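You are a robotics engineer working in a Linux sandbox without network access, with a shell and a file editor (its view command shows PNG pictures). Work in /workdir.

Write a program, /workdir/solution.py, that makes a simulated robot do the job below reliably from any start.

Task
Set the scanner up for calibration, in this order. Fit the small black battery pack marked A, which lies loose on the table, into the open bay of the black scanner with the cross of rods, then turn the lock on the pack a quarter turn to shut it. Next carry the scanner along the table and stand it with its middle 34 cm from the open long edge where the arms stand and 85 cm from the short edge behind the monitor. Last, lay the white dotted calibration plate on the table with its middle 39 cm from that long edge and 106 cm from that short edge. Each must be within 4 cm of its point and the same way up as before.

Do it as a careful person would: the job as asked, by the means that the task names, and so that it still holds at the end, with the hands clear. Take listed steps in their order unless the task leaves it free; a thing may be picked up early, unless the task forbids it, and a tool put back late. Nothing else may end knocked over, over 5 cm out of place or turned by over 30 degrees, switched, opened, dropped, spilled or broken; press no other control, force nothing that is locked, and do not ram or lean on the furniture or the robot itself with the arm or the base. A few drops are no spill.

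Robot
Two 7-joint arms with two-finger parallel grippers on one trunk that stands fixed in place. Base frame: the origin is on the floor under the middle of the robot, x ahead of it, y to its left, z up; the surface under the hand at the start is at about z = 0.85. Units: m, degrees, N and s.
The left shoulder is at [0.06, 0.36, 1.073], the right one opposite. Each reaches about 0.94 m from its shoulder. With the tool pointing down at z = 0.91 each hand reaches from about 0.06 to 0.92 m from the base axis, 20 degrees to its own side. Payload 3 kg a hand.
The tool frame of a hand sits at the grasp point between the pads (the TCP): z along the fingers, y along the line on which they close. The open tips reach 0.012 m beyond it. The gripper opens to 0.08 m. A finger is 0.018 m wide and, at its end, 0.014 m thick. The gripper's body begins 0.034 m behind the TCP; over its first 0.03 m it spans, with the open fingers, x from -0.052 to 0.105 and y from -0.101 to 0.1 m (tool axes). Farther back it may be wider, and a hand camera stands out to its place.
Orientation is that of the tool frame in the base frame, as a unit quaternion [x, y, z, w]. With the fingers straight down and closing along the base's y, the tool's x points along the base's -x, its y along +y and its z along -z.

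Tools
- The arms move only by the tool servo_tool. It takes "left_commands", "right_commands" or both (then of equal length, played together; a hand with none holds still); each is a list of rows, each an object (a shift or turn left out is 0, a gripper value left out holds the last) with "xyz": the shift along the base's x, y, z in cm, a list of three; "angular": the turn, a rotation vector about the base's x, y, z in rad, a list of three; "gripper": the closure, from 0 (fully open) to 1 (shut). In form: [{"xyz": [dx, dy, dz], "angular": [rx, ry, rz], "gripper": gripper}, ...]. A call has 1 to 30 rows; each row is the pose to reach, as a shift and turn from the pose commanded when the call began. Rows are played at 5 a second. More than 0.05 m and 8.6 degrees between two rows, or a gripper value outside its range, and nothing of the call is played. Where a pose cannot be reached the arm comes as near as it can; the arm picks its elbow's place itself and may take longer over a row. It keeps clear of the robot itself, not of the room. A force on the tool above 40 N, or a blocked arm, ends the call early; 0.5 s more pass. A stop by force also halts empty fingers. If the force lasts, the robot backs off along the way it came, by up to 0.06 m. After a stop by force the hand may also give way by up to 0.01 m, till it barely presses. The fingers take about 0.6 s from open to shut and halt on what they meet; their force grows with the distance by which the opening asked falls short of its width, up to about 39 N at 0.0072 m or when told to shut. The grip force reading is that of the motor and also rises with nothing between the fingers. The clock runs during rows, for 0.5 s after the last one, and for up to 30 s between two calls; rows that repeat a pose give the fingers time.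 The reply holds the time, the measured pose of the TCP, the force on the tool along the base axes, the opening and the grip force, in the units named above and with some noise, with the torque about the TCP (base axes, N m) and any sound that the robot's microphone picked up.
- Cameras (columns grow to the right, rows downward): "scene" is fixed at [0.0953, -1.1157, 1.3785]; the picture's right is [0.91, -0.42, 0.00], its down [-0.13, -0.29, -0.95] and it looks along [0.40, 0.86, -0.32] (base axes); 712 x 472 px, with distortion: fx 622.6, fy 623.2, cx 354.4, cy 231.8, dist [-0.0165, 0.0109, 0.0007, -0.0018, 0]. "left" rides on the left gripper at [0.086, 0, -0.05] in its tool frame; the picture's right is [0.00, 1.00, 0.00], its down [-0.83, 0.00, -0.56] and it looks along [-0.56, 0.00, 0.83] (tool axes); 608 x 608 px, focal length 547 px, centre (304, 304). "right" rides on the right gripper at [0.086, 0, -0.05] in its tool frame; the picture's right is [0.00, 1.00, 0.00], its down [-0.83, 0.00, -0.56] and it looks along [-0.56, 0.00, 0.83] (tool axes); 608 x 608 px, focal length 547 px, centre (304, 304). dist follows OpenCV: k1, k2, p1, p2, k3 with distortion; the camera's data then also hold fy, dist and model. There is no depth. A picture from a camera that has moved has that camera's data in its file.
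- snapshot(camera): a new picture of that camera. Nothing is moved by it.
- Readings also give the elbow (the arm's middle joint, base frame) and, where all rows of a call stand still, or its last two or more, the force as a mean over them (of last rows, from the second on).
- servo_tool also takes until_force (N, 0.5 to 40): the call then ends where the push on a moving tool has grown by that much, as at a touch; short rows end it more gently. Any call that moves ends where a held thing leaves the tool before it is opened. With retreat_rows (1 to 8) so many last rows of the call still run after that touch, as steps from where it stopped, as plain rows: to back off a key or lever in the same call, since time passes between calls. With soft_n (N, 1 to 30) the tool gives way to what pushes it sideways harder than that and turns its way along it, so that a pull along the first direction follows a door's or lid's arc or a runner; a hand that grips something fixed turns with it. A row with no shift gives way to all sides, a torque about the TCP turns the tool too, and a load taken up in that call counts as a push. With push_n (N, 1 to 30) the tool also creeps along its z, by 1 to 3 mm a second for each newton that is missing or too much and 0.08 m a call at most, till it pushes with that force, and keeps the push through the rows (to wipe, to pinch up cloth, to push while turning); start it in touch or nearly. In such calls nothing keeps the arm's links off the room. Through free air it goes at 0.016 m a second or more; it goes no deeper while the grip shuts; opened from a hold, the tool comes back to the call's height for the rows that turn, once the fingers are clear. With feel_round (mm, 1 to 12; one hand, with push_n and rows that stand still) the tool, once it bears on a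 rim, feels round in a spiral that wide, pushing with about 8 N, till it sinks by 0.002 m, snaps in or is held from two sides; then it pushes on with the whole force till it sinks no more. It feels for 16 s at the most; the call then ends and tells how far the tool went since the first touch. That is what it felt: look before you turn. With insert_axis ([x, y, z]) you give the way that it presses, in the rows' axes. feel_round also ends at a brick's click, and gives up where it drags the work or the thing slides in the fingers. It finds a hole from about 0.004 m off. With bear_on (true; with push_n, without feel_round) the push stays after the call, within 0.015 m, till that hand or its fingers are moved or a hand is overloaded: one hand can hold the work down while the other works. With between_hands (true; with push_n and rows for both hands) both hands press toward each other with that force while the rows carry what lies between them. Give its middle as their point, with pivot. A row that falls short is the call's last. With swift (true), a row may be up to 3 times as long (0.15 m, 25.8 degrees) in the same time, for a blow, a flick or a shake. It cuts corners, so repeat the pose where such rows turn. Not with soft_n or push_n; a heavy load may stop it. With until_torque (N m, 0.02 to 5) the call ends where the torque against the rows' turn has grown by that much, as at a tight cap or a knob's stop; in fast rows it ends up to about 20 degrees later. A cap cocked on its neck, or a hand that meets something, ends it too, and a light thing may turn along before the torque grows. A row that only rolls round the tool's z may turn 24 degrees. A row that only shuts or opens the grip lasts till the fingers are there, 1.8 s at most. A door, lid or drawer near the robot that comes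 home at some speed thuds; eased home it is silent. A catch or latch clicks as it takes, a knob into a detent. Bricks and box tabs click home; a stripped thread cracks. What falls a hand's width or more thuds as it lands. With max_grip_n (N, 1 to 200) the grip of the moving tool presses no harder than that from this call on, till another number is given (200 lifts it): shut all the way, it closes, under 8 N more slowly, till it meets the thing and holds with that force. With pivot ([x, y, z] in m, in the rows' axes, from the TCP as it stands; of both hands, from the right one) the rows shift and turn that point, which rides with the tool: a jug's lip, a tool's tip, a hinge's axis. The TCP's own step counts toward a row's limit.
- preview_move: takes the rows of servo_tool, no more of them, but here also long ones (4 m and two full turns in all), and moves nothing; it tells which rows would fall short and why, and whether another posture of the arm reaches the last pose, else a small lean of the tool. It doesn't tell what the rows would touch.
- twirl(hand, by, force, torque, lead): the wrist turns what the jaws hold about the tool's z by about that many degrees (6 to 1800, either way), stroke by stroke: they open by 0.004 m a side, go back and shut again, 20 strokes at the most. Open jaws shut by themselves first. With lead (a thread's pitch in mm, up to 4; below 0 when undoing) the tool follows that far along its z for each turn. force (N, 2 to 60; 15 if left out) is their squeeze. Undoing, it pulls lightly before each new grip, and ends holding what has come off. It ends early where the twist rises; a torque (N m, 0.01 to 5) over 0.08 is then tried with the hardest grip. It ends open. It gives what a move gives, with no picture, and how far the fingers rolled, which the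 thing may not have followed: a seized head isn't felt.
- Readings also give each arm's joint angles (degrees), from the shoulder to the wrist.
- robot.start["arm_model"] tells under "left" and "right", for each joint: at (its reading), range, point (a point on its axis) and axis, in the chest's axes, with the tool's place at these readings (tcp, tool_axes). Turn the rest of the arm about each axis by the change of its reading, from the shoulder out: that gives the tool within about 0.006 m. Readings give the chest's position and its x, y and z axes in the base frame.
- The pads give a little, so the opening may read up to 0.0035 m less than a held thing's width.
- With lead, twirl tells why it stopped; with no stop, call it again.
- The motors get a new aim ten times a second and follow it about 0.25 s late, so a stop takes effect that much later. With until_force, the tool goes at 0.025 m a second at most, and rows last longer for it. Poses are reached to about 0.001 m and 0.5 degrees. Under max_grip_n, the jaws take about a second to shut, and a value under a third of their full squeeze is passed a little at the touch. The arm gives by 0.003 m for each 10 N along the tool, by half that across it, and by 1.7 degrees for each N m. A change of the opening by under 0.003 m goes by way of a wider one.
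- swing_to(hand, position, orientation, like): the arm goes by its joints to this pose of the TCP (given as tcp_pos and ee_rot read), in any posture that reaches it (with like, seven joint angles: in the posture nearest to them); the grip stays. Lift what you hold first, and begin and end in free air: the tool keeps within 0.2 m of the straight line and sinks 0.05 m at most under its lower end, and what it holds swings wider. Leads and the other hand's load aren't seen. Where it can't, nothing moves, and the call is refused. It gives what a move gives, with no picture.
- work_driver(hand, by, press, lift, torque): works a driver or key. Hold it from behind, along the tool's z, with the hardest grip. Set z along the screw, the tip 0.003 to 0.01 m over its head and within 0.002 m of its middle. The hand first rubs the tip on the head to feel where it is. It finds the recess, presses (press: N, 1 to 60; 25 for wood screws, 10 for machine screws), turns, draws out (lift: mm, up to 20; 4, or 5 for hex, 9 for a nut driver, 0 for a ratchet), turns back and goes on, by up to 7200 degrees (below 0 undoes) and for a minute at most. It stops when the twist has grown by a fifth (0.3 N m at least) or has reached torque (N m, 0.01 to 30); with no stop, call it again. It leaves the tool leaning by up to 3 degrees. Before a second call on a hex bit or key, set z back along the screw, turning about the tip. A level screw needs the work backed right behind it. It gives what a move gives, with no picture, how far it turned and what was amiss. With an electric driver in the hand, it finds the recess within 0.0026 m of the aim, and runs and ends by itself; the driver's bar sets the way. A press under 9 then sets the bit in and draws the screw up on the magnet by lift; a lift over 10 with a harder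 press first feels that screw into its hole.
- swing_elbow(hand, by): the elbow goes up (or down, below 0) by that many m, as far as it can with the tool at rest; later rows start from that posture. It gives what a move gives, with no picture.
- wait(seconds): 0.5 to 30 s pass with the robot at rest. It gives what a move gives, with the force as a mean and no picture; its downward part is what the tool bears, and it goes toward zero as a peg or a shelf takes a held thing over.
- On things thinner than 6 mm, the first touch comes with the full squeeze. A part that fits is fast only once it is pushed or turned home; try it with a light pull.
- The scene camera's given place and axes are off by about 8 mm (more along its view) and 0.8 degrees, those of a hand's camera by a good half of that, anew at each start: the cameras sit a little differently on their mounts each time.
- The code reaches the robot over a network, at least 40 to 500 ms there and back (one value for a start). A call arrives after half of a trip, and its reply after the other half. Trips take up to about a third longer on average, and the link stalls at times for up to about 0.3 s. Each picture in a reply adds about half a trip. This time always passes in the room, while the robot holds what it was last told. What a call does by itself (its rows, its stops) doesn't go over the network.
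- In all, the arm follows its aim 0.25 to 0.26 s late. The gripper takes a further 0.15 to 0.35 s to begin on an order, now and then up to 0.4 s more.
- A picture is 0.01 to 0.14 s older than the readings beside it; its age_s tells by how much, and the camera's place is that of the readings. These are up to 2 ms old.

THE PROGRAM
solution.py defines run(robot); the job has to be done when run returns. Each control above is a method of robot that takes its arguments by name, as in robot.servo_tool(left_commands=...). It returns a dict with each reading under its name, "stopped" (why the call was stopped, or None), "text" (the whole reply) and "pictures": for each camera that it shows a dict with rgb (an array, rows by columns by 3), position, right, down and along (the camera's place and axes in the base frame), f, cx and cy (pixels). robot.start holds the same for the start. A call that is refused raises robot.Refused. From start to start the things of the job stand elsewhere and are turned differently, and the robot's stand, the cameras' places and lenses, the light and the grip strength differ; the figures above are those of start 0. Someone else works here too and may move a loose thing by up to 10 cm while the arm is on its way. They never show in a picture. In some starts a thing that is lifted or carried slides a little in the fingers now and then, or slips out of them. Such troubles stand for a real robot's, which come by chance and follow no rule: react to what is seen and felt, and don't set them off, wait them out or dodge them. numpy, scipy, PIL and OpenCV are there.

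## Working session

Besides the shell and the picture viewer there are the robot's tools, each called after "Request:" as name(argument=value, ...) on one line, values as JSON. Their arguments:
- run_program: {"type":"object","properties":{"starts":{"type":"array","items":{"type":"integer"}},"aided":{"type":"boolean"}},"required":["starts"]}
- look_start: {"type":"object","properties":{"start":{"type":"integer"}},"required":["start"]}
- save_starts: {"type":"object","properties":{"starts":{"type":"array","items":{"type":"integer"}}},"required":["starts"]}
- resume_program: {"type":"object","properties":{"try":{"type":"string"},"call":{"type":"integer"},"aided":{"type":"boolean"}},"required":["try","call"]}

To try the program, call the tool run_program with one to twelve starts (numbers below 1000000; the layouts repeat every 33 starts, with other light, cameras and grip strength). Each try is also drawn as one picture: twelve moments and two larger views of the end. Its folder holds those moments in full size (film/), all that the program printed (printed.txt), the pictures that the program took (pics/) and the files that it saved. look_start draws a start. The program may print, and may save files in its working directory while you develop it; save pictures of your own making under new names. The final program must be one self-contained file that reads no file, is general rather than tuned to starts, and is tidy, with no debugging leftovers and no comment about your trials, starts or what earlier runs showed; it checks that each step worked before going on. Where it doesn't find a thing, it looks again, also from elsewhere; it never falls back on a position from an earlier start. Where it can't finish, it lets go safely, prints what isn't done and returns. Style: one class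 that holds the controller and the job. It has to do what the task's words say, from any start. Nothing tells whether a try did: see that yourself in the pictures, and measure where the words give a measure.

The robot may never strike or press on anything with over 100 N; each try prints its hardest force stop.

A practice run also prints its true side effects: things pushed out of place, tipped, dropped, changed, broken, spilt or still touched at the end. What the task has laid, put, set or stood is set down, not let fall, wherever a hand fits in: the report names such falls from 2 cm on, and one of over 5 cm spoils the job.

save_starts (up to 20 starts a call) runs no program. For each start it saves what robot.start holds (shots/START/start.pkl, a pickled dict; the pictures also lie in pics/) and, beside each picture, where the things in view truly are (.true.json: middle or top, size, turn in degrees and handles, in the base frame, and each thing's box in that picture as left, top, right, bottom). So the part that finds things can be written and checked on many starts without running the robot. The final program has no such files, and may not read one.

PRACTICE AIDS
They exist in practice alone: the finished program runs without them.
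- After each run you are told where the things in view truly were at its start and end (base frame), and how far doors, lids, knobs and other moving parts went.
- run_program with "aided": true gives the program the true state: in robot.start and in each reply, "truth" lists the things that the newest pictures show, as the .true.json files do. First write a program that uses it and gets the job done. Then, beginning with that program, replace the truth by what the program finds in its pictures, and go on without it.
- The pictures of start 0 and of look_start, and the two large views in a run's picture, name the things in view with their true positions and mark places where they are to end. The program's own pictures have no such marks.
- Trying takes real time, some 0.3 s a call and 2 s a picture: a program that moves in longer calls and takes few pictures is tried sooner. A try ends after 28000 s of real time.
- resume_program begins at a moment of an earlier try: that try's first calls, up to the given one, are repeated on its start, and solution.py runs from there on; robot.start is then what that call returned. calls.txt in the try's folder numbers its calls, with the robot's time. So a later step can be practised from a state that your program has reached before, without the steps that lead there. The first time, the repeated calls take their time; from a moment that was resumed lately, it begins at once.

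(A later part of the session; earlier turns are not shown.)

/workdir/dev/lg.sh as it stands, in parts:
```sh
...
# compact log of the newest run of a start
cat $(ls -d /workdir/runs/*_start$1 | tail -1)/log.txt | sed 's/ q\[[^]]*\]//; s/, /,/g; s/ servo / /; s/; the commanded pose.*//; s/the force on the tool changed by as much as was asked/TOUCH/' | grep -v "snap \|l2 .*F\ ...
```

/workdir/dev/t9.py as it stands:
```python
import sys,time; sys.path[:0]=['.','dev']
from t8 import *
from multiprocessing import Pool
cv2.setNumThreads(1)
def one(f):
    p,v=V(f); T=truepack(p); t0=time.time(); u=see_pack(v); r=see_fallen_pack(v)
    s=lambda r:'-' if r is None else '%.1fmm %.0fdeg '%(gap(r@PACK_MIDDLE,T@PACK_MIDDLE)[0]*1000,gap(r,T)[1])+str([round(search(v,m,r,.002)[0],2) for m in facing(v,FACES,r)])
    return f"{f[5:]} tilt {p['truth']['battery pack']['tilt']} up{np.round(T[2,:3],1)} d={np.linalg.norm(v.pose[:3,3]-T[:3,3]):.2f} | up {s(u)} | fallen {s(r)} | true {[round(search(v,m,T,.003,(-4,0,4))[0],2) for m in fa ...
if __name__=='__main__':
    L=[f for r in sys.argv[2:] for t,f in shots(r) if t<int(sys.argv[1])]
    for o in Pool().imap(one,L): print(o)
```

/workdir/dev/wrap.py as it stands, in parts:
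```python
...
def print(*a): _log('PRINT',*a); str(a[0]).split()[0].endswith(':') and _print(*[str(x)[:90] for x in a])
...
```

```bash
cd /workdir && timeout 570 python dev/t9.py 5 runs/015_start24 runs/015_start27 runs/015_start23 | sed 's/015_start//; s/.pkl//; s/| true.*//'
```

```text
24/v040 tilt 90 up[ 0. -1.  0.] d=0.41 | up - | fallen 1.2mm 0deg [0.87] 
24/v043 tilt 90 up[ 0. -1.  0.] d=0.29 | up - | fallen 1.4mm 0deg [0.88] 
24/v046 tilt 90 up[ 0. -1.  0.] d=0.39 | up - | fallen 1.1mm 0deg [0.87, 0.63] 
24/v049 tilt 90 up[ 0. -1.  0.] d=0.25 | up - | fallen 1.1mm 0deg [0.86] 
24/v053 tilt 90 up[ 0. -1.  0.] d=0.14 | up - | fallen 1.2mm 0deg [0.81, 0.88] 
24/v071 tilt 152 up[ 0.  -0.5 -0.9] d=0.36 | up - | fallen 0.8mm 0deg [0.98] 
24/v074 tilt 152 up[ 0.  -0.5 -0.9] d=0.32 | up - | fallen - 
24/v077 tilt 152 up[ 0.  -0.5 -0.9] d=0.41 | up - | fallen 0.2mm 1deg [0.98, 0.6] 
24/v080 tilt 152 up[ 0.  -0.5 -0.9] d=0.29 | up - | fallen 0.6mm 0deg [0.98] 
24/v084 tilt 152 up[ 0.  -0.5 -0.9] d=0.13 | up - | fallen 0.8mm 0deg [0.99] 
24/v102 tilt 90 up[0. 1. 0.] d=0.42 | up - | fallen 1.2mm 0deg [0.97, 0.92] 
24/v105 tilt 90 up[0. 1. 0.] d=0.28 | up - | fallen 0.8mm 0deg [0.98, 0.96] 
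24/v108 tilt 90 up[0. 1. 0.] d=0.45 | up - | fallen 1.2mm 0deg [0.96, 0.91] 
24/v111 tilt 90 up[0. 1. 0.] d=0.30 | up - | fallen 1.4mm 1deg [0.95, 0.96] 
24/v115 tilt 90 up[0. 1. 0.] d=0.13 | up - | fallen 1.0mm 0deg [0.94] 
24/v133 tilt 0 up[0. 0. 1.] d=0.47 | up 0.1mm 1deg [0.95, 0.77] | fallen - 
24/v136 tilt 0 up[0. 0. 1.] d=0.32 | up 0.5mm 1deg [0.98, 0.85] | fallen - 
24/v139 tilt 0 up[0. 0. 1.] d=0.46 | up 0.1mm 0deg [0.95, 0.75] | fallen - 
24/v142 tilt 0 up[0. 0. 1.] d=0.30 | up 0.7mm 2deg [0.92] | fallen - 
24/v146 tilt 0 up[0. 0. 1.] d=0.16 | up 0.0mm 0deg [0.99, 0.88] | fallen - 
24/v164 tilt 90 up[1. 0. 0.] d=0.46 | up - | fallen 0.7mm 180deg [0.72, 0.96] 
24/v167 tilt 90 up[1. 0. 0.] d=0.31 | up - | fallen 0.5mm 180deg [0.91, 0.98] 
24/v170 tilt 90 up[1. 0. 0.] d=0.46 | up - | fallen 0.9mm 180deg [0.79, 0.95] 
24/v173 tilt 90 up[1. 0. 0.] d=0.32 | up - | fallen 0.4mm 180deg [0.93, 0.95] 
24/v177 tilt 90 up[1. 0. 0.] d=0.15 | up - | fallen 0.7mm 180deg [0.76, 0.95] 
27/v039 tilt 90 up[1. 0. 0.] d=0.49 | up - | fallen 1.1mm 180deg [0.75, 0.96] 
27/v042 tilt 90 up[1. 0. 0.] d=0.35 | up - | fallen 0.4mm 180deg [0.96, 0.97] 
27/v045 tilt 90 up[1. 0. 0.] d=0.52 | up - | fallen 0.8mm 180deg [0.77, 0.97] 
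27/v048 tilt 90 up[1. 0. 0.] d=0.30 | up - | fallen 0.7mm 180deg [0.8, 0.94] 
27/v052 tilt 90 up[1. 0. 0.] d=0.17 | up - | fallen 0.7mm 180deg [0.94] 
27/v070 tilt 90 up[-1.  0.  0.] d=0.51 | up - | fallen 1.1mm 2deg [0.83, 0.69, 0.97] 
27/v073 tilt 90 up[-1.  0.  0.] d=0.32 | up - | fallen 0.5mm 2deg [0.93, 0.97] 
27/v076 tilt 90 up[-1.  0.  0.] d=0.44 | up - | fallen 1.4mm 2deg [0.72, 0.97] 
27/v079 tilt 90 up[-1.  0.  0.] d=0.33 | up - | fallen 1.0mm 3deg [0.97, 0.93] 
27/v083 tilt 90 up[-1.  0.  0.] d=0.17 | up - | fallen 1.6mm 2deg [0.72, 0.93] 
27/v101 tilt 90 up[-1.  0.  0.] d=0.41 | up - | fallen 1.3mm 180deg [0.97] 
27/v104 tilt 90 up[-1.  0.  0.] d=0.38 | up 27.1mm 90deg [0.88, 0.17] | fallen 1.1mm 1deg [0.94, 0.96] 
27/v107 tilt 90 up[-1.  0.  0.] d=0.41 | up - | fallen 1.2mm 180deg [0.97] 
27/v110 tilt 90 up[-1.  0.  0.] d=0.30 | up - | fallen 1.2mm 2deg [0.96, 0.92] 
27/v114 tilt 90 up[-1.  0.  0.] d=0.17 | up - | fallen 1.2mm 0deg [0.7, 0.94] 
27/v132 tilt 90 up[1. 0. 0.] d=0.50 | up - | fallen 1.1mm 180deg [0.77, 0.98] 
27/v135 tilt 90 up[1. 0. 0.] d=0.35 | up - | fallen 0.7mm 180deg [0.9, 0.97] 
27/v138 tilt 90 up[1. 0. 0.] d=0.45 | up - | fallen 0.8mm 180deg [0.75, 0.97] 
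27/v141 tilt 90 up[1. 0. 0.] d=0.32 | up - | fallen 0.8mm 180deg [0.82, 0.95] 
27/v145 tilt 90 up[1. 0. 0.] d=0.17 | up - | fallen 1.0mm 180deg [0.76, 0.95] 
27/v163 tilt 90 up[-1.  0.  0.] d=0.51 | up - | fallen 2.0mm 2deg [0.75, 0.98] 
27/v166 tilt 90 up[-1.  0.  0.] d=0.29 | up - | fallen 1.0mm 180deg [0.98] 
27/v169 tilt 90 up[-1.  0.  0.] d=0.48 | up - | fallen 1.5mm 2deg [0.74, 0.97] 
27/v172 tilt 90 up[-1.  0.  0.] d=0.34 | up - | fallen 0.8mm 0deg [0.98, 0.92] 
27/v176 tilt 90 up[-1.  0.  0.] d=0.17 | up - | fallen 1.2mm 2deg [0.76, 0.93] 
23/v039 tilt 90 up[0. 1. 0.] d=0.47 | up - | fallen 1.5mm 0deg [0.95, 0.73] 
23/v042 tilt 90 up[0. 1. 0.] d=0.27 | up - | fallen 0.6mm 0deg [0.99] 
23/v045 tilt 90 up[0. 1. 0.] d=0.41 | up - | fallen 1.2mm 0deg [0.98, 0.72] 
23/v048 tilt 90 up[0. 1. 0.] d=0.28 | up - | fallen 0.4mm 0deg [0.78, 0.97] 
23/v052 tilt 90 up[0. 1. 0.] d=0.15 | up - | fallen 1.2mm 0deg [0.96, 0.88] 
23/v070 tilt 152 up[ 0.  -0.5 -0.9] d=0.36 | up - | fallen 0.6mm 1deg [0.99] 
23/v073 tilt 152 up[ 0.  -0.5 -0.9] d=0.25 | up - | fallen 0.3mm 1deg [0.99] 
23/v076 tilt 152 up[ 0.  -0.5 -0.9] d=0.42 | up - | fallen 1.1mm 1deg [0.99, 0.68] 
23/v079 tilt 152 up[ 0.  -0.5 -0.9] d=0.31 | up - | fallen - 
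23/v083 tilt 152 up[ 0.  -0.5 -0.9] d=0.13 | up - | fallen 1.6mm 0deg [0.98, 0.78] 
23/v098 tilt 90 up[-1.  0.  0.] d=0.45 | up - | fallen 1.9mm 0deg [0.9, 0.96] 
23/v101 tilt 90 up[-1.  0.  0.] d=0.27 | up - | fallen 2.0mm 180deg [0.99] 
23/v104 tilt 90 up[-1.  0.  0.] d=0.43 | up - | fallen 1.9mm 180deg [0.97] 
23/v107 tilt 90 up[-1.  0.  0.] d=0.30 | up - | fallen 2.0mm 180deg [0.99] 
23/v111 tilt 90 up[-1.  0.  0.] d=0.16 | up - | fallen 1.9mm 0deg [0.97, 0.97] 
23/v129 tilt 90 up[ 0. -1.  0.] d=0.44 | up - | fallen - 
23/v132 tilt 90 up[ 0. -1.  0.] d=0.29 | up - | fallen 2.2mm 0deg [0.88, 0.84] 
23/v135 tilt 90 up[ 0. -1.  0.] d=0.48 | up - | fallen - 
23/v138 tilt 90 up[ 0. -1.  0.] d=0.28 | up - | fallen 2.0mm 0deg [0.88, 0.79] 
23/v142 tilt 90 up[ 0. -1.  0.] d=0.15 | up - | fallen 2.3mm 0deg [0.64, 0.82] 
23/v160 tilt 90 up[-1.  0.  0.] d=0.41 | up - | fallen 1.2mm 180deg [0.97] 
23/v163 tilt 90 up[-1.  0.  0.] d=0.32 | up - | fallen 1.6mm 180deg [0.81, 0.98] 
23/v166 tilt 90 up[-1.  0.  0.] d=0.45 | up - | fallen 1.4mm 180deg [0.88, 0.95] 
23/v169 tilt 90 up[-1.  0.  0.] d=0.32 | up - | fallen 1.3mm 180deg [0.9, 0.98] 
23/v173 tilt 90 up[-1.  0.  0.] d=0.16 | up - | fallen 1.5mm 180deg [0.96, 0.96] 
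```

```bash
cd /workdir && for f in runs/01[0-3]_*/log.txt; do grep -v "battery pack\|snap" $f | grep -B2 -A2 "PRINT carry_scanner" | sed 's/ q\[[^]]*\]//; s/, /,/g; s/ servo / /; s/; the commanded pose.*//; s/the force on the tool changed by as much as was asked/TOUCH/; s/{.*}//; s/stopped in row//; s/(left hand)//' | grep -v "PRINT" | cut -c1-135 | sed "s|^|${f:5:11} |"; done; python - <<'EOF'
import json,glob
for t in json.load(open(glob.glob('/workdir/shots/0/*/*scene*.true.json')[0] if glob.glob('/workdir/shots/0/*/*scene*.true.json') else glob.glob('/workdir/shots/0/*scene*.true.json')[0])):
    if isinstance(t,dict) and t.get('name') in('laser scanner','calibration plate'): print(t)
EOF
```

```text
011_start0/ #84 t=160.4 l25 [0.7346,0.3755,0.9783] y-48.5 l11.1 F[0.3,0.1,0.1] Tz0.01 w0.008  ['stops so far: 1,the hardest at 40 N',' 5 : the forc
011_start0/       TRUE laser scanner [0.729,0.411,0.939] 30.0 0
011_start0/ #85 t=162.3 l3 [0.7341,0.3759,0.978] y-48.5 l11.1 F[0.24,-0.1,2.39] Tz-0.03 w0.0578  ['stops so far: 1,the hardest at 40 N']
011_start0/ #86 t=164.6 l8 [0.7336,0.376,1.0748] y-48.5 l11.0 F[0.0,0.7,0.1] Tz0.02 w0.0578  ['stops so far: 1,the hardest at 40 N']
012_start15 #72 t=167.5 l28 [0.7308,0.1962,0.9779] y-95.9 l8.0 F[-0.1,-0.2,1.6] Tz-0.03 w0.0353  [" 28 : TOUCH
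012_start15       TRUE laser scanner [0.731,0.213,0.939] -5.0 0
012_start15 #73 t=169.3 l16 [0.7299,0.1966,0.9775] y-95.9 l8.6 F[1.0,-0.2,-0.2] Tz0.06 w0.0  [" 4 : TOUCH
012_start15 #74 t=171.3 l3 [0.7297,0.1966,0.9779] y-95.8 l7.9 F[-0.02,-0.03,0.51] Tz0.01 w0.0581  
012_start16 #74 t=180.3 l23 [0.7268,0.2668,0.9811] y-175.1 l5.9 F[-0.4,-2.0,3.9] Tz0.09 w0.0354  [" 22 : TOUCH
012_start16       TRUE laser scanner [0.753,0.28,0.939] -83.0 0
012_start16 #75 t=182.0 l17 [0.7274,0.2668,0.9811] y-175.1 l5.9 F[0.1,0.7,1.2] Tz-0.02 w0.0  [" 4 : TOUCH
012_start16 #76 t=184.1 l3 [0.7265,0.2674,0.9811] y-174.7 l5.9 F[-0.11,0.01,1.83] Tz-0.03 w0.0582  
012_start16 --
012_start16 #90 t=219.9 l25 [0.727,0.1666,0.981] y-128.0 l5.0 F[0.5,-2.0,4.0] Tz0.04 w0.0353  [" 25 : TOUCH
012_start16       TRUE laser scanner [0.738,0.189,0.939] -37.0 0
012_start16 #91 t=221.7 l17 [0.7268,0.1676,0.9814] y-127.6 l5.3 F[-0.6,-0.3,-0.1] Tz0.0 w0.0001  [" 4 : TOUCH
012_start16 #92 t=224.0 l3 [0.7259,0.1674,0.9808] y-127.5 l5.5 F[0.4,0.11,1.91] Tz0.02 w0.058  
012_start6/ #72 t=153.2 l24 [0.725,0.3461,0.9778] y-140.6 l9.9 F[-0.4,-1.3,2.8] Tz0.01 w0.0355  [" 9 : TOUCH
012_start6/       TRUE laser scanner [0.741,0.365,0.939] -47.0 0
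012_start6/ #73 t=154.7 l16 [0.725,0.3458,0.9776] y-140.1 l10.2 F[0.1,0.1,0.6] Tz-0.01 w0.0003  [" 4 : TOUCH
012_start6/ #74 t=156.6 l3 [0.7245,0.3461,0.9775] y-140.1 l10.2 F[0.32,-0.37,0.55] Tz-0.02 w0.0581  
012_start9/ #83 t=167.4 l26 [0.7863,0.1732,0.978] y-20.2 l10.9 F[-0.6,-0.2,0.4] Tz0.03 w0.0354  [" 13 : TOUCH
012_start9/       TRUE laser scanner [0.781,0.175,0.939] 70.0 0
012_start9/ #84 t=169.2 l16 [0.7864,0.1736,0.9736] y-20.2 l10.8 F[-0.3,-1.3,0.0] Tz0.01 w0.0  [" 6 : TOUCH
012_start9/ #85 t=171.0 l3 [0.7864,0.1736,0.9737] y-20.2 l10.8 F[0.07,0.08,-0.01] Tz0.01 w0.0583  
013_start21 #73 t=172.5 l28 [0.7369,-0.0284,0.9783] y-34.7 l10.6 F[0.5,0.2,-0.4] Tz0.0 w0.0351  [" 19 : TOUCH
013_start21       TRUE laser scanner [0.731,-0.026,0.939] 55.0 0
013_start21 #74 t=174.5 l16 [0.737,-0.028,0.9736] y-34.2 l11.3 F[-0.2,0.8,1.6] Tz-0.01 w0.0  [" 6 : TOUCH
013_start21 #75 t=176.5 l3 [0.7368,-0.0273,0.9733] y-34.2 l11.0 F[-0.12,-0.14,0.14] Tz0.02 w0.0578  
013_start23 #85 t=196.2 l29 [0.7324,-0.0598,0.9787] y-37.9 l11.2 F[0.1,-0.8,-0.1] Tz0.01 w0.0355  [" 16 : TOUCH
013_start23       TRUE laser scanner [0.727,-0.055,0.94] 53.0 0
013_start23 #86 t=198.1 l16 [0.7316,-0.0589,0.9735] y-37.9 l11.1 F[0.3,0.0,1.1] Tz0.01 w0.0001  [" 6 : TOUCH
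013_start23       TRUE laser scanner [0.727,-0.055,0.939] 53.0 0
013_start23 --
013_start23 #110 t=246.6 l7 [0.733,-0.0603,0.9759] y-37.5 l11.2 F[-0.2,0.3,-0.5] Tz0.01 w0.0001  [' 7 : the held thing left the tool
013_start23       TRUE laser scanner [0.727,-0.057,0.939] 53.0 0
013_start23 #111 t=248.5 l3 [0.733,-0.0603,0.9759] y-37.5 l11.2 F[0.02,0.08,-0.07] Tz-0.02 w0.0583  
013_start23 #112 t=252.1 l14 [0.7326,-0.0603,1.0263] y-37.5 l11.2 F[-0.2,0.1,-0.2] Tz0.0 w0.0583  
013_start24 #73 t=174.0 l23 [0.7392,0.0991,0.978] y-16.4 l10.9 F[-0.3,-0.2,-0.1] Tz-0.02 w0.0352  [" 21 : TOUCH
013_start24       TRUE laser scanner [0.731,0.1,0.939] 74.0 0
013_start24 #74 t=175.9 l16 [0.7394,0.0995,0.9735] y-16.4 l10.8 F[0.0,0.7,-0.3] Tz-0.02 w0.0  [" 5 : TOUCH
013_start24 #75 t=177.9 l3 [0.7394,0.0995,0.9735] y-16.4 l10.8 F[0.24,0.03,-0.02] Tz0.01 w0.0583  
013_start25 #72 t=148.2 l23 [0.7249,0.3447,0.9805] y-116.7 l10.9 F[-1.7,-3.1,5.3] Tz0.08 w0.0337  [" 8 : TOUCH
013_start25       TRUE laser scanner [0.699,0.376,0.947] -23.0 21
013_start25 #73 t=149.9 l17 [0.7247,0.3466,0.9735] y-116.2 l10.9 F[0.4,0.5,1.1] Tz0.0 w0.0  [" 5 : TOUCH
013_start25       TRUE laser scanner [0.726,0.354,0.939] -25.0 0
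013_start25 --
013_start25 #88 t=179.2 l29 [0.7271,0.3205,0.9781] y-109.6 l10.9 F[-0.6,0.6,0.2] Tz-0.05 w0.036  [" 8 : TOUCH
013_start25       TRUE laser scanner [0.728,0.328,0.939] -17.0 0
013_start25 #89 t=180.9 l16 [0.7268,0.3219,0.9737] y-108.6 l10.8 F[-1.0,0.8,0.7] Tz-0.03 w0.0  [" 6 : TOUCH
013_start25 #90 t=182.7 l3 [0.727,0.3228,0.9731] y-108.6 l10.8 F[-0.14,0.01,0.22] Tz0.01 w0.0578  
013_start26 #98 t=215.7 l23 [0.7349,0.088,0.9778] y-3.7 l11.4 F[-0.5,-0.5,0.5] Tz0.02 w0.0349  [" 13 : TOUCH
013_start26       TRUE laser scanner [0.734,0.088,0.939] 87.0 0
013_start26 #99 t=217.5 l16 [0.735,0.0888,0.9734] y-4.1 l11.3 F[-0.3,-0.9,-0.2] Tz0.02 w0.0  [" 5 : TOUCH
013_start26 #100 t=219.3 l3 [0.735,0.0888,0.9734] y-4.1 l11.3 F[-0.09,-0.1,0.14] Tz0.01 w0.0576  
013_start26 --
013_start26 #126 t=267.6 l18 [0.7365,0.0475,0.978] y-11.3 l11.3 F[0.1,0.8,-0.7] Tz-0.02 w0.0372  [" 11 : TOUCH
013_start26       TRUE laser scanner [0.733,0.041,0.939] 78.0 0
013_start26 #127 t=269.3 l16 [0.7366,0.0477,0.9735] y-11.8 l11.0 F[0.4,0.8,1.0] Tz-0.02 w0.0001  [" 6 : TOUCH
013_start26 #128 t=271.0 l3 [0.7366,0.0469,0.9735] y-11.8 l11.2 F[0.03,0.06,0.13] Tz-0.01 w0.0583  
013_start28 #74 t=163.2 l29 [0.7288,0.2929,0.9786] y81.0 l10.8 F[1.1,0.4,1.9] Tz0.02 w0.0323  [" 23 : TOUCH
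013_start28       TRUE laser scanner [0.695,0.294,0.945] 171.0 16
013_start28 #75 t=164.9 l16 [0.7273,0.293,0.9733] y80.6 l10.9 F[0.4,1.4,0.9] Tz-0.01 w0.0  [" 5 : TOUCH
013_start28       TRUE laser scanner [0.721,0.288,0.939] 171.0 0
```

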